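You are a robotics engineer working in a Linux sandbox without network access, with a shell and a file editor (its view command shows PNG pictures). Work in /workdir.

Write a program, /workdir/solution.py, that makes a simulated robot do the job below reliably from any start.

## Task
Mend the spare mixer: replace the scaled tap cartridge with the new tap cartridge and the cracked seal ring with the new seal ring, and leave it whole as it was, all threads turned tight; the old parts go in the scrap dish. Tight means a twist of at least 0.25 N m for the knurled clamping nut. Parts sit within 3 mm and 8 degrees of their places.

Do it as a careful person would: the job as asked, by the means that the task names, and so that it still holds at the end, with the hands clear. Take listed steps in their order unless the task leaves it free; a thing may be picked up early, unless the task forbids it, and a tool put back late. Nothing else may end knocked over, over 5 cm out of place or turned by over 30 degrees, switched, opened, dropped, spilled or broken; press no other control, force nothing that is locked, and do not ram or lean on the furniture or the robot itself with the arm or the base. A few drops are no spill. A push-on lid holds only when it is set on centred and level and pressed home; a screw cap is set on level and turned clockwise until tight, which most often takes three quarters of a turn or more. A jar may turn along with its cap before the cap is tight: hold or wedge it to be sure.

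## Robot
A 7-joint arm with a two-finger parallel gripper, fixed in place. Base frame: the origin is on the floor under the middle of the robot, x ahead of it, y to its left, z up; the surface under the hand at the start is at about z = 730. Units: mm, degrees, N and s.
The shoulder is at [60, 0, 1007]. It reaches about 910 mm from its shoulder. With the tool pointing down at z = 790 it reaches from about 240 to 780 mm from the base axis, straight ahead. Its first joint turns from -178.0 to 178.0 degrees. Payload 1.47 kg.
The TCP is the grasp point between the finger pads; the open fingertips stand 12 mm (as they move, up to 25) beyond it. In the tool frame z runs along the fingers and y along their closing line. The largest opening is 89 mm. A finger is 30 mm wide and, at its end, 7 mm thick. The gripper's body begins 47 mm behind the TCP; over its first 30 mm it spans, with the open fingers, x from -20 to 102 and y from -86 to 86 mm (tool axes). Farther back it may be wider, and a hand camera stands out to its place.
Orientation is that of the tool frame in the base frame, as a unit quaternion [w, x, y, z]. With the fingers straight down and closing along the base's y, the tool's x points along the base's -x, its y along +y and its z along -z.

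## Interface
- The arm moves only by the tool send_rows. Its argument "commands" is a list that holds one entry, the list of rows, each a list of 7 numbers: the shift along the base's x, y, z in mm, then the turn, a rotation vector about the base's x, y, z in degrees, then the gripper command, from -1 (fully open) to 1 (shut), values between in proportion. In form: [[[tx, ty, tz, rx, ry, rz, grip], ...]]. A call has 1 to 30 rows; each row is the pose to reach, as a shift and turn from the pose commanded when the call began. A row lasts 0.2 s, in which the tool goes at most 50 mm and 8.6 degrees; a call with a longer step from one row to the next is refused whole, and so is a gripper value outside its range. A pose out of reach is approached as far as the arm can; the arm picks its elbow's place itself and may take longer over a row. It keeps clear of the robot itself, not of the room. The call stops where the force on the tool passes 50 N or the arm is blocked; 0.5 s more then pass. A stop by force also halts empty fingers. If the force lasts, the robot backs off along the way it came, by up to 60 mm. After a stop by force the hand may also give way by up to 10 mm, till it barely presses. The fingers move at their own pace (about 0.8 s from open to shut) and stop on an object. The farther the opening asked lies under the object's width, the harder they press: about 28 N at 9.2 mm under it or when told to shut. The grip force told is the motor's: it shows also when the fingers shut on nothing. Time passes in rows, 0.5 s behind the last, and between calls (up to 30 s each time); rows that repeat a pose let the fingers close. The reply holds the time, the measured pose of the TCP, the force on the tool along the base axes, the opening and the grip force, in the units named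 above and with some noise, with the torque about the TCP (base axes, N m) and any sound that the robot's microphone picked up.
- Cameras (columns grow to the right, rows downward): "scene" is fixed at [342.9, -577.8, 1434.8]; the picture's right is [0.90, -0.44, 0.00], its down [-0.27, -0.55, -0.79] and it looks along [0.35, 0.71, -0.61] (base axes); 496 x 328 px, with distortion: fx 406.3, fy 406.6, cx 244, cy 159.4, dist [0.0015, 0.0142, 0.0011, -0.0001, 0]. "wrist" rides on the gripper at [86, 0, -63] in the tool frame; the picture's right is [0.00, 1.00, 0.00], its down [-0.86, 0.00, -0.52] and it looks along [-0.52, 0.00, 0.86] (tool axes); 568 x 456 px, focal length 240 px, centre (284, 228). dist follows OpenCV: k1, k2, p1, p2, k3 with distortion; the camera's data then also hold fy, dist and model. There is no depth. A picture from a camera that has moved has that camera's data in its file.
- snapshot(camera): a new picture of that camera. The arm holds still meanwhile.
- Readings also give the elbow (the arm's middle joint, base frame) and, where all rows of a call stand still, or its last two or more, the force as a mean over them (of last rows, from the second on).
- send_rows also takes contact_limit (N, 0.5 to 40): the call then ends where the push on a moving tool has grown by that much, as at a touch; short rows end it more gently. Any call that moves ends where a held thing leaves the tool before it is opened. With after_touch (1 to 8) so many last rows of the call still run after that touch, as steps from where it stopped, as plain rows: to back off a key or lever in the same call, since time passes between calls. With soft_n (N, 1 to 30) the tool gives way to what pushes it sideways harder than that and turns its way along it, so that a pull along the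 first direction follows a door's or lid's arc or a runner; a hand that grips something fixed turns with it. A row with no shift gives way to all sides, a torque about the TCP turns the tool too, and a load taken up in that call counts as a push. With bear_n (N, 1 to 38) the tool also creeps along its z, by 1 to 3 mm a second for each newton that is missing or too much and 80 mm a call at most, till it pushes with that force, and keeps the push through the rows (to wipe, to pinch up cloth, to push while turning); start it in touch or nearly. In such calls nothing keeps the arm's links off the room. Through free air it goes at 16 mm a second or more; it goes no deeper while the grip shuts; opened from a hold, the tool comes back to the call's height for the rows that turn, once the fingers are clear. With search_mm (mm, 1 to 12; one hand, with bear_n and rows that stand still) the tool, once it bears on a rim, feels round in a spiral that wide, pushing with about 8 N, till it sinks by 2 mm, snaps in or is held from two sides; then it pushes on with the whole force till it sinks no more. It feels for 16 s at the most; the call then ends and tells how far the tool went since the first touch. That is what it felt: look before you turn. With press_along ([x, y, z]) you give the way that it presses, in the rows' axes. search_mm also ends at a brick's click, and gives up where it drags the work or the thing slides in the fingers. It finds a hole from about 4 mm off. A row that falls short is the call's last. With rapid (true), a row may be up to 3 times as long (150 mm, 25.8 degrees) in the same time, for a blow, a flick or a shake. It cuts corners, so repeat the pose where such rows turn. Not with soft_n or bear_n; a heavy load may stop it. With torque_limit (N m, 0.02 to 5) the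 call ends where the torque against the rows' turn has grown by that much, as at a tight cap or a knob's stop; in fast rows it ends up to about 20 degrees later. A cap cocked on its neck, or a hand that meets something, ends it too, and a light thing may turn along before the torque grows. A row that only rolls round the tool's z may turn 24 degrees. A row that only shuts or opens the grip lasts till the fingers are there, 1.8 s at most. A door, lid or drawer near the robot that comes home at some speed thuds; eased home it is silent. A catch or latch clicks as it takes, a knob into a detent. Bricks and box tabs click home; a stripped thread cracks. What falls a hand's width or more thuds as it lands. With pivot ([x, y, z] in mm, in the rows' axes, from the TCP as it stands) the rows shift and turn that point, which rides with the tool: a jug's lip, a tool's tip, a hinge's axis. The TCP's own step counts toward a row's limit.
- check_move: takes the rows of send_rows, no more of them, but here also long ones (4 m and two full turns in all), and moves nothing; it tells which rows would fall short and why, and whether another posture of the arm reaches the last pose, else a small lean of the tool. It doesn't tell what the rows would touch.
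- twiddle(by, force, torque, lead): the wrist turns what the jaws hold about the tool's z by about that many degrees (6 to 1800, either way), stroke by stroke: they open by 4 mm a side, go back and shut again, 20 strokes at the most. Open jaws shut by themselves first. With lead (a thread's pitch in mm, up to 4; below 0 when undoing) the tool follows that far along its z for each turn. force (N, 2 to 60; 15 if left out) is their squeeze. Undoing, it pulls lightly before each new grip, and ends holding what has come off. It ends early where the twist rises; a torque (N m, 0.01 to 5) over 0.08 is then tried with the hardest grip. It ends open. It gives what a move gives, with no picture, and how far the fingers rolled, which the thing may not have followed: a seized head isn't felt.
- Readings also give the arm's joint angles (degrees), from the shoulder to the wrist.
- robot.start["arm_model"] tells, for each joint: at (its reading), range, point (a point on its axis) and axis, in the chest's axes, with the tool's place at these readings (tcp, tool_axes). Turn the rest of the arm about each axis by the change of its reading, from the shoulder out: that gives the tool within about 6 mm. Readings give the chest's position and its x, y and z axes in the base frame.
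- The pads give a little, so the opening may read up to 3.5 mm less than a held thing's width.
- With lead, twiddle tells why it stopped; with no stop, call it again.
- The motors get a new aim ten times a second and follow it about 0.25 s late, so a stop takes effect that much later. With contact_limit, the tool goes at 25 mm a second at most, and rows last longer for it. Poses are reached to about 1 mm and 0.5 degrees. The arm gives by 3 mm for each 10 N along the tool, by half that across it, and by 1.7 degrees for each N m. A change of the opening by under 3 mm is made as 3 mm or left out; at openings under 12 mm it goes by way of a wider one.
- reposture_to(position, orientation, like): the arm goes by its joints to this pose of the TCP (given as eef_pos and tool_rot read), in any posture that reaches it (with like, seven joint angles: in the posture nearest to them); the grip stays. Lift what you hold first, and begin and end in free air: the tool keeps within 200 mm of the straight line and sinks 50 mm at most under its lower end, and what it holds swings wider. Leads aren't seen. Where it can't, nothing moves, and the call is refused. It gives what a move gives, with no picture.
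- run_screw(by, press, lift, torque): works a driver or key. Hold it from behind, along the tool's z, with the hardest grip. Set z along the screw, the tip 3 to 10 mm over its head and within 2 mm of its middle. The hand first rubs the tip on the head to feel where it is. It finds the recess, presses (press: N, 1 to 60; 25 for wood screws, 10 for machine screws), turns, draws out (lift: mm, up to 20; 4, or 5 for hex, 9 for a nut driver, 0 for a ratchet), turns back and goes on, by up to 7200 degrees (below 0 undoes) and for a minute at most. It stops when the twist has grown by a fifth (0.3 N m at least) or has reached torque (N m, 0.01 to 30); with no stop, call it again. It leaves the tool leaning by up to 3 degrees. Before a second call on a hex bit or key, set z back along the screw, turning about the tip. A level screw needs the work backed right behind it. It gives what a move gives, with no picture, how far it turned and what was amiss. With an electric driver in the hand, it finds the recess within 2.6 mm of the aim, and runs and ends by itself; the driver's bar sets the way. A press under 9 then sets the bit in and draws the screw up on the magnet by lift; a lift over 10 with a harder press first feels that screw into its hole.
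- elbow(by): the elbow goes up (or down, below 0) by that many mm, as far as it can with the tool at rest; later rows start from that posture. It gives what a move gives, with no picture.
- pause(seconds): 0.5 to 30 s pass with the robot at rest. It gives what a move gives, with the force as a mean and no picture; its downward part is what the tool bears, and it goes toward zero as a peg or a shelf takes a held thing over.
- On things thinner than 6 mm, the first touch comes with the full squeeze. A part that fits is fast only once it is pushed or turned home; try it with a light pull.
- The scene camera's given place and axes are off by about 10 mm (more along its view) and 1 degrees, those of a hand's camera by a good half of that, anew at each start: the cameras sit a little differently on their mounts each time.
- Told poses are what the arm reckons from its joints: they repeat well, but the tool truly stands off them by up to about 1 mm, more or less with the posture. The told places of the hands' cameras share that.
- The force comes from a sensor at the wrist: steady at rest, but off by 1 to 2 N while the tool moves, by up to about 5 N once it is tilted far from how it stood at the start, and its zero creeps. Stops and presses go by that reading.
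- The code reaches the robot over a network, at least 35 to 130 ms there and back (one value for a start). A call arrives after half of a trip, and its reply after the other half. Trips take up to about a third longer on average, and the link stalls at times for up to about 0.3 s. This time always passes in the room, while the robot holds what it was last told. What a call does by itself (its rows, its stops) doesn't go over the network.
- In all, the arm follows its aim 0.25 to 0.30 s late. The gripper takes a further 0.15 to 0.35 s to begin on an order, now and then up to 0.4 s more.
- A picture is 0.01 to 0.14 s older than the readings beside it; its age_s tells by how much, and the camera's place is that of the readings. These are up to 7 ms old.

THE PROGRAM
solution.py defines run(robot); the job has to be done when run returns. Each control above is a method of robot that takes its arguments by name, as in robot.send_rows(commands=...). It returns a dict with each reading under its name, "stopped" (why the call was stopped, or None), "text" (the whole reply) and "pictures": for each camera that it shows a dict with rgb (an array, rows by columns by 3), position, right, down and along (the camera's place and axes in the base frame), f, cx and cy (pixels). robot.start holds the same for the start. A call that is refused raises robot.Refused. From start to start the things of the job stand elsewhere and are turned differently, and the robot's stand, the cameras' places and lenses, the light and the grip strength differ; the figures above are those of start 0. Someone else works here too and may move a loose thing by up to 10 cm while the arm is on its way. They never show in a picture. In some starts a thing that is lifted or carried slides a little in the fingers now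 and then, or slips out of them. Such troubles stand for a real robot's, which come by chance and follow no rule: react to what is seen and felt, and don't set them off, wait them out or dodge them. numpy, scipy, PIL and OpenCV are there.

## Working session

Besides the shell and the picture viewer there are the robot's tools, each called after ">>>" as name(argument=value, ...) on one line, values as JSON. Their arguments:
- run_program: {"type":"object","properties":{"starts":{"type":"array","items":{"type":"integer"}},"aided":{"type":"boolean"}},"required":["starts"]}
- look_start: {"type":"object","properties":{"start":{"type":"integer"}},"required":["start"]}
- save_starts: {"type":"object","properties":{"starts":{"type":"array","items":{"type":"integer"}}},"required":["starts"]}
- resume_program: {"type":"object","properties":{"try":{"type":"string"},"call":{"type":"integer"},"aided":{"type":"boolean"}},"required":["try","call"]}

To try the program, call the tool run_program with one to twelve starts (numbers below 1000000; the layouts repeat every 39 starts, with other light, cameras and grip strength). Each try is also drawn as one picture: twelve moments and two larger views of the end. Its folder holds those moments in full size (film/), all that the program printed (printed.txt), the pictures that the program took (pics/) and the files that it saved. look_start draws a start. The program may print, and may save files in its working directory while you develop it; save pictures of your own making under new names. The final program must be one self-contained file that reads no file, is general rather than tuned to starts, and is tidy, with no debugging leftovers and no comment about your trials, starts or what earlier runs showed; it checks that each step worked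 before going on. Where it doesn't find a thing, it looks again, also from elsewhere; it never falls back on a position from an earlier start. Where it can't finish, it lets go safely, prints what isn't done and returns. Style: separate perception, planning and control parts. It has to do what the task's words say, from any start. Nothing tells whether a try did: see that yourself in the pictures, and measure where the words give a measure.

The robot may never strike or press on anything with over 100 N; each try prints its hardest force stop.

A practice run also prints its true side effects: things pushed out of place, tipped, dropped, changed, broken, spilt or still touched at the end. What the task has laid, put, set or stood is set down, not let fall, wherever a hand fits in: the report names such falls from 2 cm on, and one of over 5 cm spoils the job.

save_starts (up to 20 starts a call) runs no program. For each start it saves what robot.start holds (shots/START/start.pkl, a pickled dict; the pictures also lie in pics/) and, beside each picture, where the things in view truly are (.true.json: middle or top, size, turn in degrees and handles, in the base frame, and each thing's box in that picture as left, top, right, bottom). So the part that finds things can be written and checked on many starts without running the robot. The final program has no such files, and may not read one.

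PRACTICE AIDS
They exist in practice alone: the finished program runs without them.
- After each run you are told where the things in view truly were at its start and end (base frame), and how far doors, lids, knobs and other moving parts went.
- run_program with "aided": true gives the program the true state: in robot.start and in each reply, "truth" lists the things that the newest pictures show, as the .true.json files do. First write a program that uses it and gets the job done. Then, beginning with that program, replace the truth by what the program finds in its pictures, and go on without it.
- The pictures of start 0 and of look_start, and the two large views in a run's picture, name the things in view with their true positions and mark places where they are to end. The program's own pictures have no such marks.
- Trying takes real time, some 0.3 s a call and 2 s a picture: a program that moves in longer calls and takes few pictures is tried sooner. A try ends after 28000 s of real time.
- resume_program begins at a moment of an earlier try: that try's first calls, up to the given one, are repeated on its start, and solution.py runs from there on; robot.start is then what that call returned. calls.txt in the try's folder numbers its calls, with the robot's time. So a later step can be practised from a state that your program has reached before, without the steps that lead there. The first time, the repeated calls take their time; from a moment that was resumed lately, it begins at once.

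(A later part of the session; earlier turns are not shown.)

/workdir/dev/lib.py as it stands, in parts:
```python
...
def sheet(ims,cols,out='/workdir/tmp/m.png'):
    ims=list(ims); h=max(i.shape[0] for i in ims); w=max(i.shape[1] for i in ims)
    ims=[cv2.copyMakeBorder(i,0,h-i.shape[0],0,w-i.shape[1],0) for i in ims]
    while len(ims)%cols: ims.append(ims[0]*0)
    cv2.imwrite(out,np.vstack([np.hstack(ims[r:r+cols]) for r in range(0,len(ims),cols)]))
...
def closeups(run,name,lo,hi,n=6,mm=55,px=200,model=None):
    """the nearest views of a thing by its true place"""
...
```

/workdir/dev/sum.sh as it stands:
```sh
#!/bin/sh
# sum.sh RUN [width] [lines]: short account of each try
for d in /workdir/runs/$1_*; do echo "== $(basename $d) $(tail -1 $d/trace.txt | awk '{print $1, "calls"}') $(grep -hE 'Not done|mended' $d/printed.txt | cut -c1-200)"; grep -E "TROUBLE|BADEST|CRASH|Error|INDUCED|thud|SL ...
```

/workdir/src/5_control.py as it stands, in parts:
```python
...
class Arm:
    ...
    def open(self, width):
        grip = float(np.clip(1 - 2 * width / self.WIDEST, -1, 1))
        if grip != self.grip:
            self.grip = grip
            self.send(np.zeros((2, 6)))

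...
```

```bash
cd /workdir && dev/sum.sh 060 170 14
```

```text
== 060_start84 298 calls The mixer is mended.
 22 confirmed True 0.44/0.06/0.45 [ 356.3 -356.7 764. ] yaw 22 tilt 0 | err [-0.7 -1.7 -0. ] truth yaw 110 tilt 0
 156 shift_aside new ring
 180 hold SLID [-0.8 -0.1 -0.4] 0.47 [ 434. -506. 910.] yaw 133 tilt 6 | err [-0. -1. -0.] truth yaw -1 tilt 4
 254 TROUBLE Trouble the fingers did not get hold of the dome cover at [ 264.7 -426.4 803.2] w 72.4
 262 confirmed True 0.54/0.22/0.17/0.53 [ 343.3 -411.3 750.5] yaw -150 tilt 0 | err [ 0.3 -1.3 0.5] truth yaw -149 tilt 0
== 060_start86 286 calls The mixer is mended.
 22 confirmed True 0.44/0.46 [ 549.2 -188.6 743.7] yaw -65 tilt 0 | err [0.2 0.4 0. ] truth yaw -65 tilt 0
 117 * send_rows {} [614.8 107.1 902.7] F [ 1.9 1.1 -3.9] w 9.2 j 8 3 12 stopped in row 10: the force on the tool passed its limit at 50 N (the readings are from after th
 120 hold kept 0.23 [ 541.8 -176. 844.7] yaw -66 tilt 0 | err [-2.2 -1. 6.7] truth yaw -66 tilt 3 BADEST
 147 shift_aside new cartridge
== 060_start87 292 calls The mixer is mended.
 139 shift_aside new cartridge
 166 confirmed True 0.41/0.08/0.41 [539.2 408.5 764. ] yaw -149 tilt 0 | err [ 0.2 1.5 -0. ] truth yaw -59 tilt 0
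== 060_start88 296 calls The mixer is mended.
 20 confirmed True 0.47/0.18/0.47 [807.7 88.9 764. ] yaw -31 tilt 0 | err [ 0.7 -1.1 0. ] truth yaw -32 tilt 0
 44 TROUBLE Lost the part slipped out of the fingers at [643.1 259. 796.1] w 20.8
 56 confirmed True 0.55/0.23/0.18/0.55 [634.7 275.9 750.5] yaw 1 tilt 0 | err [ 0.7 -0.1 0.5] truth yaw -98 tilt 0
 113 * send_rows {} [717.3 108.1 923.7] F [ 0.4 0.2 11.5] w 9.0 j 7 4 10 stopped in row 2: the arm was blocked
 143 shift_aside new cartridge
 151 shift_aside new cartridge
== 060_start89 276 calls The mixer is mended.
 23 locate scrap dish [20, 23] 0.26 [ 439.6 -292.7 743.8] yaw -32 tilt 0 | err [-60.4 -58.7 0. ] truth yaw -122 tilt 0 BADEST 0.6s
 30 confirmed True 0.53/0.02 [ 500.8 -232.6 743.7] yaw 59 tilt 0 | err [0.8 1.4 0. ] truth yaw -122 tilt 0
 97 hold SLID [ 0.6 -0.2 1.3] 0.49 [590.7 309.6 820.2] yaw -60 tilt 1 | err [-0.3 1.6 -0.8] truth yaw 54 tilt 0
== 060_start90 264 calls The mixer is mended.
== 060_start91 742 calls Not done: fit the new ring (the new ring is nowhere to be seen); screw the clamping nut tight; press the dome cover on; press the handle on; see that the old parts are in the scrap dish; see that the 
 22 TROUBLE Lost the part slipped out of the fingers at [472.1 -12.7 917.2] w 17.5
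 29 locate handle [29] 0.27/0.18/0.14/0.36 [543.1 129. 743. ] yaw 70 tilt 180 | err [ 9.1 -2. -6. ] truth yaw 86 tilt 173 BADEST 3.0s
 35 confirmed False 0.20/0.19/0.19/0.21/0.26 none
 40 locate handle [37, 40] 0.18/0.11/0.14/0.27 [531.5 127.9 743. ] yaw 83 tilt 180 | err [-2.5 -3.1 -6. ] truth yaw 86 tilt 173 BADEST 9.1s
 46 confirmed False 0.22/0.20/0.26/0.23/0.24 none
 51 locate handle [48, 51] 0.23/0.22/0.25/0.20 [535.5 127. 743. ] yaw 74 tilt 0 | err [ 1.5 -4. -6. ] truth yaw 86 tilt 173 BADEST 6.4s
 58 confirmed False 0.19/0.23/0.25/0.22/0.19 none
 63 locate handle [60, 63] 0.20/0.16/0.17/0.28 [536.1 128.3 743. ] yaw 87 tilt 180 | err [ 2.1 -2.7 -6. ] truth yaw 86 tilt 173 BADEST 8.1s
 69 confirmed False 0.21/0.21/0.27/0.23/0.27 none
 74 locate handle [71, 74] 0.17/0.28/0.02/0.26 [544.6 123.5 746. ] yaw 96 tilt 90 | err [10.6 -7.5 -3. ] truth yaw 86 tilt 173 BADEST 11.2s
 80 confirmed False 0.22/0.20/0.24/0.13/0.15 none
 84 locate handle [82, 84] 0.17/0.14/0.20/0.22 [529.1 142.9 743. ] yaw -92 tilt 180 | err [-4.9 11.9 -6. ] truth yaw 86 tilt 173 BADEST 11.4s
 90 confirmed False 0.17/0.13/0.10/0.07/0.08 none
 95 locate handle [92, 95] 0.17/0.15/0.14/0.19 [534.6 132.9 743. ] yaw 88 tilt 0 | err [ 0.6 1.9 -6. ] truth yaw 86 tilt 173 BADEST 8.2s
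== 060_start92 257 calls The mixer is mended.
 102 hold kept 0.32 [ 661.8 -189. 843.9] yaw 160 tilt 0 | err [-0.2 1. 2.9] truth yaw 159 tilt 1 BADEST
 153 hold SLID [ 0.9 -0.3 -1.9] 0.45 [665.2 50.6 912. ] yaw 177 tilt 4 | err [ 0.2 -0.4 1. ] truth yaw -177 tilt 3
== 060_start93 289 calls The mixer is mended.
 229 hold SLID [-0.6 -0.7 -3.1] 0.34 [705.3 57.6 927. ] yaw -86 tilt 27 | err [-10.7 -0.4 1. ] truth yaw -90 tilt 0 BADEST
 233 TROUBLE Trouble the arm does not get where it should at [637.9 57.2 930.1] w 52.8
 233 TROUBLE Lost there is no place to reach with the dome cover at [637.9 57.2 930.1] w 52.8
 244 on mixer dome cover [240, 242, 244] -0.07 [715.2 53.1 853.7] yaw -90 tilt 10 | err [115.2 -3.9 103.7] truth yaw -81 tilt 0 bad 4.3s
 250 confirmed True 0.44/0.17/0.13/0.45 [600.1 57.3 750.5] yaw 2 tilt 0 | err [0.1 0.3 0.5] truth yaw -81 tilt 0
== 060_start94 261 calls The mixer is mended.
```

```bash
cd /workdir && grep -nE "new ring" runs/060_start91/trace.txt | sed -E 's/ +/ /g' | cut -c1-200 | head -30; cat dev/show.py; cat dev/lib.py
```

```text
7: 14 locate new ring [7, 9, 11, 14] 0.51 [521.5 97. 734. ] yaw 0 tilt 0 | err [ 0.5 0. -0. ] truth yaw 177 tilt 0 0.9s
120: 284 take new ring
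122: 284 shift_aside new ring
123: 284 take new ring
125: 284 shove new ring
127: 284 TROUBLE Trouble the hand can't get at the new ring at [614.1 59.3 925.8] w 53.5
129: 286 locate new ring [286] -1.00/0.02 none 0.3s
130: 288 locate new ring [288] -1.00/0.04 none 0.3s
131: 293 locate new ring [290, 293] -1.00/0.08 none 0.6s
132: 298 locate new ring [295, 298] -1.00/0.08 none 0.5s
134: 304 locate new ring [301, 304] -1.00/0.10 none 0.5s
135: 308 locate new ring [306, 308] -1.00/0.12 none 0.5s
137: 313 locate new ring [311, 313] -1.00/0.06 none 0.5s
138: 318 locate new ring [315, 318] -1.00/0.07 none 0.5s
139: 323 locate new ring [320, 323] -1.00/0.04 none 0.5s
140: 327 locate new ring [325, 327] 0.00/0.11 none 0.5s
142: 333 locate new ring [330, 333] -1.00/0.10 none 0.4s
143: 338 locate new ring [336, 338] -1.00/0.17 none 0.5s
145: 343 locate new ring [340, 343] -1.00/0.06 none 0.5s
147: 350 locate new ring [347, 350] 0.00/0.05 none 0.4s
148: 350 TROUBLE Trouble the new ring is nowhere to be seen at [373.2 501.9 908.9] w 53.5
149: 350 found_by_mixer new ring
152: 359 on mixer new ring [353, 357, 359] 0.19 [614.6 59.2 839.9] yaw 1 tilt 25 | err [ 93.6 -37.8 105.9] truth yaw 177 tilt 0 bad 2.6s
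153: 359 locate new ring [353, 357, 359] 0.10 none 0.6s
155: 361 locate new ring [361] 0.02 none 0.2s
156: 363 locate new ring [363] 0.03 none 0.2s
157: 368 locate new ring [365, 368] 0.12 none 0.4s
159: 375 locate new ring [371, 375] 0.07 none 0.3s
160: 380 locate new ring [377, 380] 0.08 none 0.3s
161: 384 locate new ring [382, 384] 0.11 none 0.4s
# show.py cols k run:call[,call..][:half] ...   overlay of the beliefs held at the next picture
exec(open('/workdir/dev/lib.py').read())
cols,k=int(sys.argv[1]),float(sys.argv[2]); ims=[]
for a in sys.argv[3:]:
    run,calls,*h=a.split(':'); L=Log(run)
    for c in map(int,calls.split(',')):
        w=L.world(c); v=L.view(c,w)
        items=[] if os.environ.get('BARE') else w.around()+[(t.shape,v.tool@hh) for t,hh in v.load]
        if h: ims.append(draw(v,items,apply(v.tool,(0,0,float(h[1]) if len(h)>1 else 40)),int(h[0]),k))
        else: ims.append(draw(v,items,None,0,k))
sheet(ims,cols)
import glob,pickle,os,sys,json,time
import numpy as np,cv2
np.set_printoptions(precision=2,suppress=True,linewidth=200,legacy="1.25")
for _f in sorted(glob.glob('/workdir/src/[0-7]_*.py')): exec(compile(open(_f).read(),_f,'exec'))
class Log:
    def __init__(s,run):
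        s.dir=f'/workdir/runs/{run}' if '_start' in run else glob.glob(f'/workdir/runs/{run}*')[0]; L=pickle.load(open(s.dir+'/log.pkl','rb'))
        P=sorted(glob.glob(s.dir+'/pics/*_wrist.png'),key=lambda p:int(os.path.basename(p).split('_')[0]))
        s.E={}; P=P[-len(L):] if os.path.exists(s.dir+'/trace.txt') and len(P)>len(L)+1 else P
        for e,p in zip(L,P): e['png']=p; s.E[e['call']]=e
        s.final=L[-1]['mount']
    def world(s,c):
        w=World(); e=s.E[c];
        for t in w.things: t.pose=e['poses'][t.name]
        return w
    def view(s,c,w=None,mount=None):
        e=s.E[c]; d=json.load(open(e['png'][:-3]+'json')); d['rgb']=cv2.imread(e['png'])[:,:,::-1]
        cam=Camera.__new__(Camera); cam.mount=s.final if mount is None else mount; cam.table_colour=e['table']
        w=w or s.world(c); by={t.name:t for t in w.things}
        v=cam.view(d,e['tool'],e['opening'],[(by[n],h) for n,h in e['load']]); v.rgb=d['rgb']; v.name=f"{os.path.basename(s.dir)}:{c}"; v.tool=e['tool']; v.truth=e['truth']; v.index=c
        v.load=[(by[n],h) for n,h in e['load']]
        return v
def bright(rgb):
    im=rgb.astype(np.float32); im=im/np.percentile(im,97)
    return np.clip(im**0.7*235,0,255).astype(np.uint8)[:,:,::-1]
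def draw(v,items,centre=None,half=80,k=3,others=()):
    if centre is None: x0=y0=0; size=(int(568*k),int(456*k))
    else: x0,y0=np.round(v.project(np.array(centre,float))).astype(int)-half; size=(int(2*half*k),)*2
    im=cv2.warpAffine(bright(v.rgb),np.array([[k,0,-x0*k],[0,k,-y0*k]],float),size,flags=cv2.INTER_CUBIC)
    for i,(sh,po) in enumerate(items):
        P,N=v.outline(sh,po,[it for j,it in enumerate(items) if j!=i]+list(others),4)
        for u in v.project(apply(po,P)):
            cv2.circle(im,tuple(np.round((u-[x0,y0])*k*16).astype(int)),int(8+2*k),(0,255,0),-1,cv2.LINE_AA,4)
    cv2.putText(im,v.name,(4,14),0,0.45,(0,255,255),1)
    return im
def sheet(ims,cols,out='/workdir/tmp/m.png'):
    ims=list(ims); h=max(i.shape[0] for i in ims); w=max(i.shape[1] for i in ims)
    ims=[cv2.copyMakeBorder(i,0,h-i.shape[0],0,w-i.shape[1],0) for i in ims]
    while len(ims)%cols: ims.append(ims[0]*0)
    cv2.imwrite(out,np.vstack([np.hstack(ims[r:r+cols]) for r in range(0,len(ims),cols)]))
NAMES = {"handle": "tap handle", "dome cover": "dome cover", "clamping nut": "knurled clamping nut", "cracked ring": "cracked seal ring",
         "new ring": "new seal ring", "scaled cartridge": "scaled tap cartridge", "new cartridge": "new tap cartridge", "scrap dish": "scrap dish"}
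def true_pose(t,truth):
    r=truth.get(NAMES.get(t.name))
    if not r or r.get('tilt',0)>2: return None
    if t.name=='scrap dish':
        c=r.get('top',r.get('centre')); return upright(c[0],c[1],730,r['yaw'])
    return shift(np.array(r['centre'],float))@turn(0,0,r['yaw'])@shift(-t.centre)
def layout(s):
    l=pickle.load(open('/workdir/dev/layouts.pkl','rb'))[s]; w=World(); w.assembled_at(l['mixer'])

    for n in ('card','dish','new_cartridge','new_ring'): getattr(w,n).pose=l[n]
    y=apply(inverse(w.mixer.pose),w.card.pose[:3,3])[1]
    if y<140: w.card.pose=shift(w.mixer.pose[:3,1]*min(140-y,40))@w.card.pose
    return w
def closeups(run,name,lo,hi,n=6,mm=55,px=200,model=None):
    """the nearest views of a thing by its true place"""
    L=Log(run); c=[]
    for k,e in L.E.items():
        t=e['truth'].get(NAMES[name])
        if t and lo<=k<=hi:
            C=np.array(t['centre'],float); loc=apply(inverse(e['tool']@L.final),C)
            if loc[2]>0 and (np.abs(loc[:2])<loc[2]*np.array((0.9,0.7))).all(): c.append((np.linalg.norm(loc),k,C,round(heading((e['tool']@L.final)[:3,3]-C)/35)))
    out=[];seen=set()
    for d,k,C,b in sorted(c,key=lambda x:x[0]):
        if b in seen or len(out)>=n: continue
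        seen.add(b); v=L.view(k); h=int(mm/v.pixel_size(C)); out.append(draw(v,model(v,C) if model else [],C,h,px/h))
    return out
```

```bash
cd /workdir && python3 - <<'E'
exec(open('dev/lib.py').read())
sheet(closeups('060_start91','handle',28,120,6,60,200),3)
E
sed -n 1,125p runs/060_start91/trace.txt | sed -E 's/ +/ /g' | cut -c1-150 | grep -vE "locate|confirmed False" | head -60
```

```text
 0 survey
 5 card ['0.29', '0.40'] [811.7 -61. 864. ] -8 1.7s
 14 card ['0.39'] [813.1 -59.4 864. ] -8 1.6s
 14 mixer [614.8 58.9 730. ] -89.8 mount [ 84.3 0.4 -60.9]
 14 take_off handle
 14 grasp handle
 19 held w 43.8 [615.1 59.1 902.3] lean 0 j7 -48/-54
 20 * send_rows {} [614.9 58.9 913.8] F [ 0.1 0. -1.5] w 43.8 j -13 21 -48 heard: pop
 21 put
 22 * send_rows {} [472.1 -12.7 917.2] F [0.6 0.2 0. ] w 17.5 j -17 15 -6 stopped in row 8: the held thing left the tool
 22 TROUBLE Lost the part slipped out of the fingers at [472.1 -12.7 917.2] w 17.5
 22 let_go
 25 take_off handle
 52 * elbow {'by': 200} [600.8 317.1 909.5] F [0.1 0.1 0.3] w 63.7 j 14 23 -66 out of reach, approached as far as the arm can: row 1
 72 * elbow {'by': 200} [ 613.1 -200.9 909.3] F [0. 0.3 0.3] w 63.7 j -3 -21 63 out of reach, approached as far as the arm can: row 1
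 104 * elbow {'by': 200} [ 397.4 -198.7 909.5] F [0.3 0.4 0.5] w 63.7 j 5 -35 82 out of reach, approached as far as the arm can: row 1
 108 * elbow {'by': 200} [446. -90. 909.] F [0.3 0.4 0.4] w 63.7 j 14 -26 -68 out of reach, approached as far as the arm can: row 1
 118 * elbow {'by': 200} [ 597.8 -398.6 909.4] F [0.1 0.2 0.2] w 63.7 j -23 -24 60 out of reach, approached as far as the arm can: row 1
 150 * elbow {'by': 200} [ 383.6 -392.6 909.1] F [0.1 0.4 0.8] w 63.7 j -11 -42 61 out of reach, approached as far as the arm can: row 1
 164 * elbow {'by': 200} [374. 502. 909.4] F [0.1 0.7 0.5] w 63.7 j 36 28 -68 out of reach, approached as far as the arm can: row 1
 169 take_off dome cover
 169 grasp dome cover
 173 held w 52.8 [614.7 58.6 862.3] lean 0 j7 4/5
 174 * send_rows {} [614.8 58.7 873.9] F [0. 0.6 0.2] w 52.8 j 10 -5 4 heard: pop
 175 put
 177 hold kept 0.27 [464.3 -16. 830.1] yaw -90 tilt 0 | err [0.3 1. 0.1] truth yaw -90 tilt 0
 180 * send_rows {'contact_limit': 3} [465. -15.9 758.3] F [0.2 0.6 1.2] w 52.8 j 5 -7 -6 stopped in row 13: touch
 183 take_off clamping nut
 183 grasp clamping nut
 187 held w 46.5 [614.6 58.7 868.7] lean 0 j7 4/5
 192 * send_rows {'contact_limit': 4} [614.4 59.1 869.6] F [0.2 1.3 0.5] w 46.9 j -11 19 -127 stopped in row 4: touch
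 198 * send_rows {'contact_limit': 4} [614.5 58.8 871.3] F [-0.2 0.5 -0.1] w 47.2 j -13 22 -134 stopped in row 5: touch
 204 * send_rows {'contact_limit': 4} [614.8 58.9 872.2] F [-0.3 0.7 0. ] w 47.2 j -14 23 -134 stopped in row 5: touch
 212 put
 214 hold kept 0.37 [640.2 233.5 821.6] yaw -60 tilt 0 | err [0.2 1.5 0.6] truth yaw 152 tilt 0
 217 * send_rows {'contact_limit': 3} [640.1 233.7 759. ] F [0.1 0.6 0.5] w 47.2 j 16 8 -4 stopped in row 11: touch
 220 take_out_old_parts
 220 grasp cracked ring
 224 held w 47.2 [615. 58.7 856.9] lean 0 j7 6/6
 227 * send_rows {'contact_limit': 2} [622.5 58.6 884.9] F [0.2 0.7 1. ] w 47.2 j 5 1 6 stopped in row 7: touch
 229 take_out_old_parts
 229 found_on_cartridge cracked ring scaled cartridge
 233 ring seated False [('cra', array([619., 57., 854.]), 30)]
 233 ring on cracked ring [231, 233] 0.32 dir -20 exp -1 z 29 [619. 57. 854.5] yaw -20 tilt 33 | err [0. 0. 0.5] truth yaw -97 tilt 30
 233 grasp scaled cartridge
 237 held w 9.1 [614.6 58.7 898.4] lean 0 j7 6/6
 239 take_out_old_parts
 239 put
 241 hold kept 0.33 [ 601.9 -210.6 843.8] yaw 149 tilt 0 | err [-0.1 1.4 -0.2] truth yaw 148 tilt 0
 244 * send_rows {'contact_limit': 3} [ 601.5 -211.5 810.5] F [0.5 0.9 1.1] w 8.8 j -4 -20 91 stopped in row 13: touch
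 247 take_out_old_parts
 247 found_on_cartridge cracked ring scaled cartridge
 251 ring on cracked ring [249, 251] 0.41 dir -120 exp -145 z 27 [ 599.9 -213.9 764.5] yaw -120 tilt 33 | err [-0.1 1.1 0.5] truth yaw 146 tilt 35
 251 take_off scaled cartridge
 251 scrap_old_parts
 251 lead_down cracked ring scaled cartridge
 251 grasp cracked ring
 256 held w 47.6 [ 595.8 -221.4 776.7] lean 33 j7 56/57
 259 hop_down
 260 * send_rows {'contact_limit': 2.5} [ 601.3 -211.4 757.5] F [0. 0.5 1.1] w 47.6 j -3 -20 87 stopped in row 25: touch
```

View /workdir/tmp/m.png

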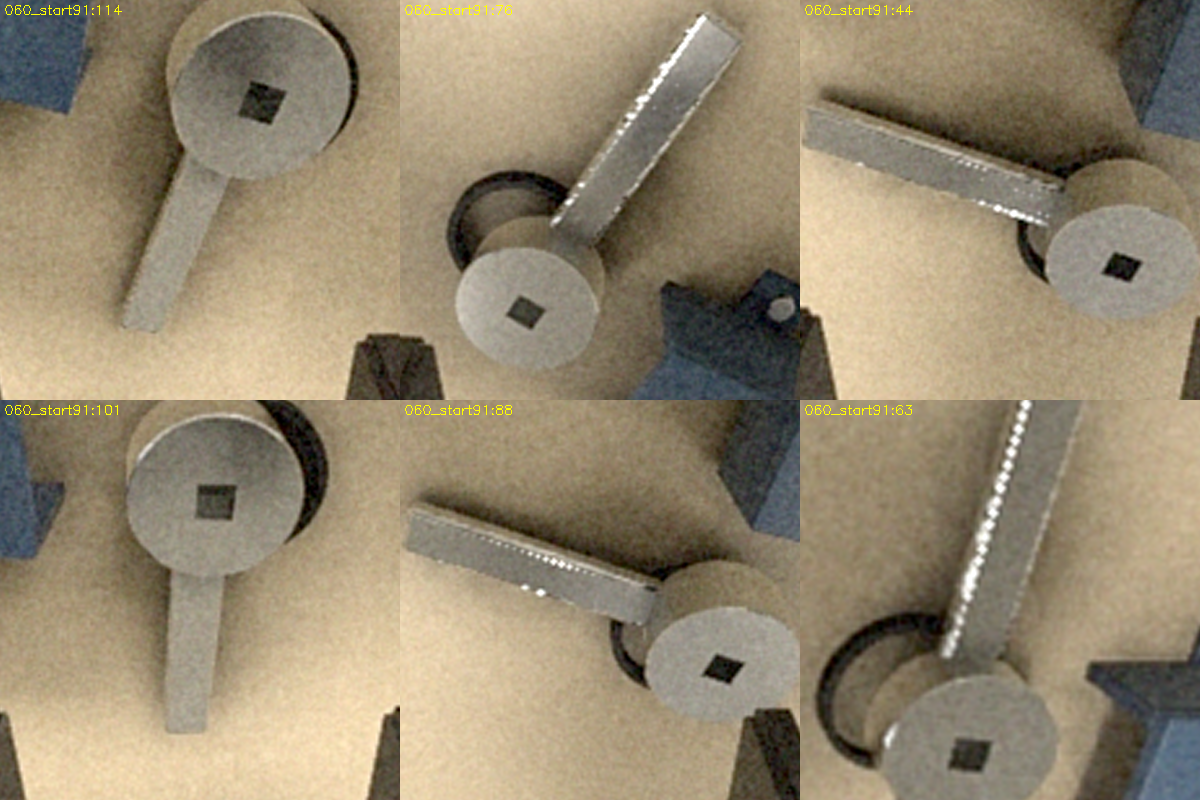

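```bash
cd /workdir && cat src/2_shapes.py
```

```text
# =====================================================================================
# The things: a part's frame lies in the middle of its underside, x towards the spout
# =====================================================================================

TABLE = 730.0
WORK_RADIUS = 540.0
DISH_FLOOR = 4.0
NECK_TOP = 118.0
SHOULDER = 38.0
THREAD_PITCH = 1.5
CARD_LEAN = 26.8
SHOULDER_AT = np.array([60.0, 0.0, 1007.0])


def rod(radius, length, pose, **edges):
    return Lathe([(0, 0), (radius, 0), (radius, length), (0, length)], pose=pose, **edges)


def mixer_shape():
    solids = [Block((-47.5, -40, 35), (47.5, 40, 38.6), ("top",)),
              rod(26.2, 7, shift(0, 0, 39), rims=(2,)),
              rod(22, 56, shift(0, 0, 46)),
              Lathe([(0, 102), (20, 102), (20, NECK_TOP), (18, NECK_TOP), (18, 103), (0, 103)], (3,)),
              rod(10.5, 146, shift(12, 0, 70.5) @ turn(0, 77, 0), flanks=(1,)),
              rod(13, 44, shift(167, 0, 69))]
    for side in (-1, 1):
        solids += [Block((44 * side, -40, 0), (47.5 * side, 40, 38.6), ("sides", "foot")),
                   Block((47.5 * side, -12.2, 0), (70 * side, 12.2, 1.8), ("top",))]
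    return solids


def handle_shape():
    dots = [rod(2.7, 1, shift(4, side, 25), rims=(2,)) for side in (-6, 6)]
    return [Lathe([(0, 0), (21.9, 0), (21.9, 19), (21, 24.6), (12, 25.5), (0, 25.5)], (1, 3), (1,)),
            Block((20, -7, 17.5), (99, 7, 23.3), ("top", "foot")),
            Block((-4.7, -4.7, 0), (4.7, 4.7, 5), ("foot",)), *dots]


def dome_shape():
    return [Lathe([(25, 0), (26.6, 0), (26.6, 24), (25, 32), (21.5, 38), (15, 41), (13.5, 41),
                   (13.5, 30), (23.5, 29), (23.5, 5)], (0, 1, 6, 7), (1, 2, 3), (2, 3, 4, 5))]


def nut_shape():
    return [Lathe([(20, 0), (23.4, 0), (23.3, 23), (12.6, 23), (12.6, 20), (20, 20)], (0, 1, 2, 3, 4), (1,))]


def cartridge_shape():
    """Body, neck, square stem, and last the rib that keys it."""
    return [rod(17.3, SHOULDER, np.eye(4), rims=(1, 2), flanks=(1,)),
            rod(12, 12, shift(0, 0, SHOULDER), rims=(1, 2), flanks=(1,)),
            Block((-4.5, -4.5, 50), (4.5, 4.5, 68), ("top", "sides")),
            Block((-2.7, -19.3, 19), (2.7, -17, SHOULDER))]


def ring_shape():
    return [Lathe([(20.4, 0), (23.6, 0), (23.6, 8), (20.4, 8)], (0, 1, 2, 3), (1,))]


def dish_shape():
    solids = [Block((-80, -60, 0), (80, 60, DISH_FLOOR), ())]
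    for side in (-1, 1):
        solids += [Block((-80, 57.5 * side, 0), (80, 60 * side, 27.5), ("top",)),
                   Block((77.5 * side, -60, 0), (80 * side, 60, 27.5), ("top",))]
    return solids


def card_shape():
    """The instruction card: its frame lies in the middle of its lower edge, x towards its back."""
    lean = turn(0, CARD_LEAN, 0)
    return [Block((0, -210, 0), (0.7, 210, 297), pose=lean),
            Block((0, -201, 9), (0.7, 201, 288), pose=lean),
            Block((0.7, -205, 30), (60, 205, 290), (), lean)]


def fingertip(opening):
    """How far the fingertips stand beyond the TCP."""
    return float(np.interp(opening, (0, 20, 35, 45, 55, 70, 89), (24.2, 25.1, 24.4, 23.5, 21.9, 18.7, 12)))


def finger_shape(opening):
    half, tip = opening / 2, fingertip(opening)
    return [Block((-15, side * half, tip - near), (15, side * (half + thickness), tip - far))
            for side in (-1, 1) for thickness, near, far in ((7, 0, 11), (14, 11, tip + 47))]


def palm_shape(opening):
    """The hand behind its fingers: body, side plate, wrist, and the knuckles at this opening."""
    knuckle, depth = 53 + 0.4 * opening, -42 - 0.33 * opening
    return [Block((-25, -54, -47), (32, 54, -85)), Block((-37, -53, -85), (38, 53, -190)),
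            Block((-58, -40, -85), (-33, 40, -123)), rod(42, 100, shift(0, 0, -290)),
            *(Block((-8, side * inner, depth + low), (8, side * outer, depth - 12))
              for side in (-1, 1)
              for inner, outer, low in ((opening / 2, knuckle - 18, 28), (45, knuckle, 8)))]


def blind_shape(opening):
    """What hides the scene from the hand's camera, with some to spare round the knuckles."""
    depth = -42 - 0.33 * opening
    return finger_shape(opening) + [Block((-12, side * opening / 2, depth + 38), (12, side * 130, depth - 12))
                                    for side in (-1, 1)] + palm_shape(opening)[:1]


def camera_shape():
    return [Block((76, -16, -66), (112, 16, -103)), Block((38, -6, -90), (80, 6, -130))]


# How the fingers take a part: the opening in the hold and on the way in, the height over its
# underside of upright fingertips and of a slanting pinch, the hand's turns about its axis, the
# slants in which it can be fitted and those in which it can be moved at all, how far beside its
# axis the hand is, how near the fingers come to the floor, how steep their closing line may get,
# and the frame in the part for which all this holds.
SLANTS = (30, -30, 45, -45)
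ANY_SLANT = tuple(range(-165, 181, 15))
Grip = namedtuple("Grip", "width opening tips pinch spins fitting moving aside floor askew frame",
                  defaults=((0,), ANY_SLANT, 0.0, 2.0, 0.35, np.eye(4)))
ALL_ROUND = tuple(range(0, 360, 15))
SIDES = (0, 90, 180, 270)


def within(span):
    """The hand's turns that bring the closing line so near to the part's y axis."""
    return tuple(spin for spin in ALL_ROUND if abs(wrap(2 * spin)) <= 2 * span)


def high_up(grip, tips):
    """A grip with the fingertips this high, which needs less room but serves only to move the part."""
    return grip._replace(tips=tips, fitting=(), moving=(0,))


HANDLE_GRIP = Grip(44, 64, 3, 12, within(30))
FACE_GRIPS = [Grip(25.2, 42, 26, 35, (0, 180), (), (0, 15, -15, 30, -30), askew=0.85,
                   frame=shift(0, 0, 12.7) @ turn(side, 0, 0) @ shift(0, 0, -21.9)) for side in (90, -90)]
DOME_GRIP = Grip(52.6, 72, 5.5, 16, ALL_ROUND)
NUT_GRIP = Grip(47, 64, 4.5, 12, ALL_ROUND)
BODY_GRIP = Grip(34.7, 54, 29, 24, tuple(spin + 90 for spin in within(45)))
STEM_GRIP = Grip(9.4, 26, 52, 59, SIDES, (0,), (0,))
ROUND_GRIP = Grip(47.4, 62, 1.5, 4, ALL_ROUND)
# An empty ring gives way, so it is taken by its wall.  A whole finger would wedge in its bore:
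# the hand slants and dips only a corner in.
WALL_GRIP = Grip(5.6, 22, 0, 3, ALL_ROUND, (18, -18), (18, -18, *SLANTS), 20.7, 0.5)


# How a ring can rest round a standing cartridge: its tilt, how far aside and how high its middle is,
# and how readily that is believed.  It is hooked on the shoulder or the rib, lies on the mixer's
# neck, or lies on the floor.
Perch = namedtuple("Perch", "tilt aside height odds")
HANGING = Perch(33, 4, 31.5, 1.0)
HOOKED = (HANGING, Perch(24, 3, 30, 0.9), Perch(17, 6, 38, 0.9), Perch(2, 8, 42, 0.9))
ON_NECK = (Perch(14, 2, 25, 0.9), Perch(0, 0, 30, 0.8))
ON_FLOOR = (Perch(0, 1.5, 4, 1.0),)


def perched(cartridge, direction, perch=HANGING):
    """The pose of a ring that hangs down from a cartridge in this direction."""
    return (upright(*cartridge[:3, 3], direction) @ shift(perch.aside, 0, perch.height)
            @ turn(0, perch.tilt, 0) @ shift(0, 0, -4))


def ring_height(ring, cartridge):
    """How far up a standing cartridge the top of a ring's bore is; None if the ring is not round it."""
    if ring.pose is None or cartridge.pose is None or tilt_of(cartridge.pose) > 20:
        return None
    middle = apply(inverse(cartridge.pose), ring.middle)
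    return middle[2] + 20.4 * np.sin(np.radians(tilt_of(ring.pose))) if np.hypot(*middle[:2]) < 15 else None


class Thing:
    """Something on the table, with the pose that it is believed to have (None if unknown)."""

    def __init__(self, name, shape, colour, face=(), grips=(), seat=None, period=360, tumbles=(), poised=()):
        """The face is a set of points that show the colour, and the seat is its height in the mixer.

        Its outline repeats with the period as it turns.  The tumbles are the turns that lay it in
        the other ways in which it can rest.  It is put down in those on its way to standing, unless
        it has to be poised in some other way, from which it rolls on.
        """
        self.name, self.shape, self.colour, self.face = name, shape, colour, face
        self.grips, self.seat = grips, seat
        self.skin = skin_of(shape, 8)
        self.centre = (self.skin.min(axis=0) + self.skin.max(axis=0)) / 2
        self.radius = float(np.linalg.norm(self.skin - self.centre, axis=1).max())
        self.round = all(isinstance(solid, Lathe) for solid in shape)
        self.period = 1 if self.round else period
        self.standing, *self.tumbled = (self.laid(turned) for turned in (np.eye(4), *tumbles))
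        self.poised = [self.laid(turned) for turned in poised]
        self.rests = [self.standing, *(self.poised or self.tumbled)]
        self.pose = self.last_place = None

    def laid(self, turned):
        """Its pose over a point of the table when it is turned like this."""
        pose = turned @ shift(0, 0, -self.centre[2])
        return shift(0, 0, -apply(pose, self.skin)[:, 2].min()) @ pose

    def yaws(self, pose):
        """The turns about the vertical in which it looks different when it lies like this."""
        if 10 < tilt_of(pose) < 170:
            return range(-180, 180, 12)
        return range(-(self.period // 20) * 10, (self.period + 1) // 2, 10)

    @property
    def middle(self):
        return apply(self.pose, self.centre)

    @property
    def points(self):
        return apply(self.pose, self.skin)


def gaps(points, things, limit):
    """Each point's distance to the nearest of the things, up to a limit."""
    gap = np.full(len(points), float(limit))
    for thing in things:
        near = np.flatnonzero(((points - thing.middle) ** 2).sum(axis=1) < (thing.radius + limit) ** 2)
        for solid in thing.shape if len(near) else ():
            local = apply(inverse(thing.pose @ solid.pose), points[near])
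            gap[near] = np.minimum(gap[near], solid.distance(local))
    return gap


class World:
    """All that is known of the table and of what is on it."""

    def __init__(self):
        stand = lattice((-40, -32, 32, 40), (-32, -16, 0, 16, 32), (38.6,))
        paper = apply(turn(0, CARD_LEAN, 0), lattice((0,), range(-195, 196, 30), (15, 50, 90)))
        tray = lattice(range(-66, 67, 22), range(-45, 46, 18), (DISH_FLOOR,))
        rubber = circles((22, 0), (23.6, 4), (22, 8))
        shell = circles((16, 40.6), (20, 38.7), (26.6, 20), (26.6, 8), (18, 29.3))
        on_side, on_head, on_rib = turn(0, 90, 0), turn(180, 0, 0), turn(-90, 0, 0) @ turn(0, 0, 150)
        on_lever, lever_up = ([turn(0, dip, 0) @ turn(side, 0, 0) for side in (90, -90)] for dip in (8.7, -60))
        keyed = dict(grips=[BODY_GRIP, STEM_GRIP], seat=92, period=90, tumbles=[on_rib])
        self.mixer = Thing("mixer", mixer_shape(), "blue", stand)
        self.card = Thing("card", card_shape(), "grey", paper)
        self.dish = Thing("scrap dish", dish_shape(), "red", tray, period=180)
        self.handle = Thing("handle", handle_shape(), "chrome", (),
                            [HANDLE_GRIP, high_up(HANDLE_GRIP, 12), *FACE_GRIPS], 146,
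                            tumbles=[*on_lever, on_head], poised=[turn(42, 0, 0), turn(-42, 0, 0), *lever_up])
        self.dome = Thing("dome cover", dome_shape(), "chrome", shell,
                          [DOME_GRIP, high_up(DOME_GRIP, 16)], 104, tumbles=[on_side, on_head])
        self.nut = Thing("clamping nut", nut_shape(), "brass", circles((23.4, 12), (18, 23)),
                         [NUT_GRIP, high_up(NUT_GRIP, 13)], 111, tumbles=[on_side, on_head])
        self.old_cartridge = Thing("scaled cartridge", cartridge_shape(), "mottled",
                                   circles((17.3, 12), (17.3, 30), (15, SHOULDER), (12, 45), (6, 50)), **keyed)
        self.new_cartridge = Thing("new cartridge", cartridge_shape(), "blue",
                                   circles((17.3, 30), (15, SHOULDER)), **keyed)
        self.old_ring = Thing("cracked ring", ring_shape(), "plain", (), [WALL_GRIP], 102)
        self.new_ring = Thing("new ring", ring_shape(), "dark", rubber, [WALL_GRIP], 102)
        self.things = list(vars(self).values())
        outer = [solid for part in (self.dome, self.handle)
                 for solid in placed(part.shape, shift(0, 0, part.seat))]
        self.whole = Thing("whole mixer", mixer_shape() + outer, "blue", stand)
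        self.astray = set()
        self.mistakes, self.leads = [], {}

    def assembled_at(self, pose):
        self.mixer.pose = pose
        for part in (self.handle, self.dome, self.nut, self.old_ring, self.old_cartridge):
            self.note_seated(part)

    def note_seated(self, part):
        part.pose = None
        self.place(part, self.seat(part))

    def place(self, thing, pose):
        """Note where a thing is.  It has turned no more than it must have; a dish takes its contents along."""
        if thing.pose is not None and max(tilt_of(pose), tilt_of(thing.pose)) < 45:
            turned = wrap(heading(pose[:3, 0]) - heading(thing.pose[:3, 0]))
            pose = pose @ turn(0, 0, -thing.period * round(turned / thing.period))
        if thing is self.dish and thing.pose is not None:
            for part in filter(self.in_dish, self.known(thing)):
                self.place(part, pose @ inverse(thing.pose) @ part.pose)
        thing.pose, thing.last_place = pose, apply(pose, thing.centre)
        self.astray.discard(thing)
        self.leads.pop(thing, None)

    def doubt(self, part, pose):
        """Note that a part has to be looked for, which was last at this pose."""
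        self.place(part, pose)
        self.astray.add(part)

    def supposing(self, part, pose):
        """Copies of a part and of the world, in which it has this pose."""
        moved, world = copy.copy(part), copy.copy(self)
        moved.pose, world.things = pose, [moved if thing is part else thing for thing in self.things]
        return moved, world

    def partner(self, ring):
        """The cartridge that a ring goes with; None for other things."""
        return {self.old_ring: self.old_cartridge, self.new_ring: self.new_cartridge}.get(ring)

    def known(self, *left_out):
        return [thing for thing in self.things if thing.pose is not None and thing not in left_out]

    def around(self, *left_out):
        """The shapes and poses of the other things."""
        return [(thing.shape, thing.pose) for thing in self.known(*left_out)]

    def seat(self, part):
        return self.mixer.pose @ shift(0, 0, part.seat)

    def is_seated(self, part):
        return part.pose is not None and apart(part.pose, self.seat(part)) < 4 and tilt_of(part.pose) < 8

    def off_axis(self, point):
        """The level distance from the mixer's axis."""
        return float(np.linalg.norm((point - self.mixer.pose[:3, 3])[:2]))

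    def on_mixer(self, thing):
        if thing is self.mixer or thing.pose is None:
            return thing is self.mixer
        return self.off_axis(thing.pose[:3, 3]) < 40 and thing.pose[2, 3] > TABLE + 80

    def stack(self):
        """The mixer and the parts that are on it."""
        return [thing for thing in self.known() if self.on_mixer(thing)]

    def loose(self):
        return [thing for thing in self.known(self.card) if not self.on_mixer(thing)]

    def in_dish(self, thing):
        return thing.pose is not None and self.within_dish(thing.middle) > 3 and thing.middle[2] < TABLE + 60

    def within_dish(self, points):
        """How far inside the dish's walls the points are, seen from above."""
        if self.dish.pose is None:
            return np.full(np.shape(points)[:-1], -np.inf)
        return ((77.5, 57.5) - np.abs(apply(inverse(self.dish.pose), points)[..., :2])).min(axis=-1)

    def within_area(self, points):
        """How far the points are inside the work area: round the mixer, and about within reach."""
        reach = np.linalg.norm((points - SHOULDER_AT)[..., :2], axis=-1)
        inside = np.minimum(930 - reach, 2 * (reach - 230))
        if self.mixer.pose is None:
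            return inside
        return np.minimum(inside, WORK_RADIUS - np.linalg.norm((points - self.mixer.pose[:3, 3])[..., :2], axis=-1))

    def floor_at(self, point):
        return TABLE + DISH_FLOOR * float(self.within_dish(point) > 0)

    def has_room(self, thing, pose):
        """Whether a thing can lie like this: on the table, not inside another, and not ruled out."""
        middle = apply(pose, thing.centre)
        if sum(other is thing and is_near(pose, false, 12, 15) for other, false in self.mistakes) > 1:
            return False
        rings, cartridges = (self.old_ring, self.new_ring), (self.old_cartridge, self.new_cartridge)
        nested = rings if thing in cartridges else cartridges if thing in rings else ()
        others = [other for other in self.known(thing, *nested)
                  if not (thing is self.dish and self.in_dish(other))]
        return (self.within_area(middle) > (150 if thing is self.whole else 0)
                and gaps(apply(pose, thing.skin), others, 1).min() > -5 and gaps(middle[None], others, 1)[0] > -3)
```

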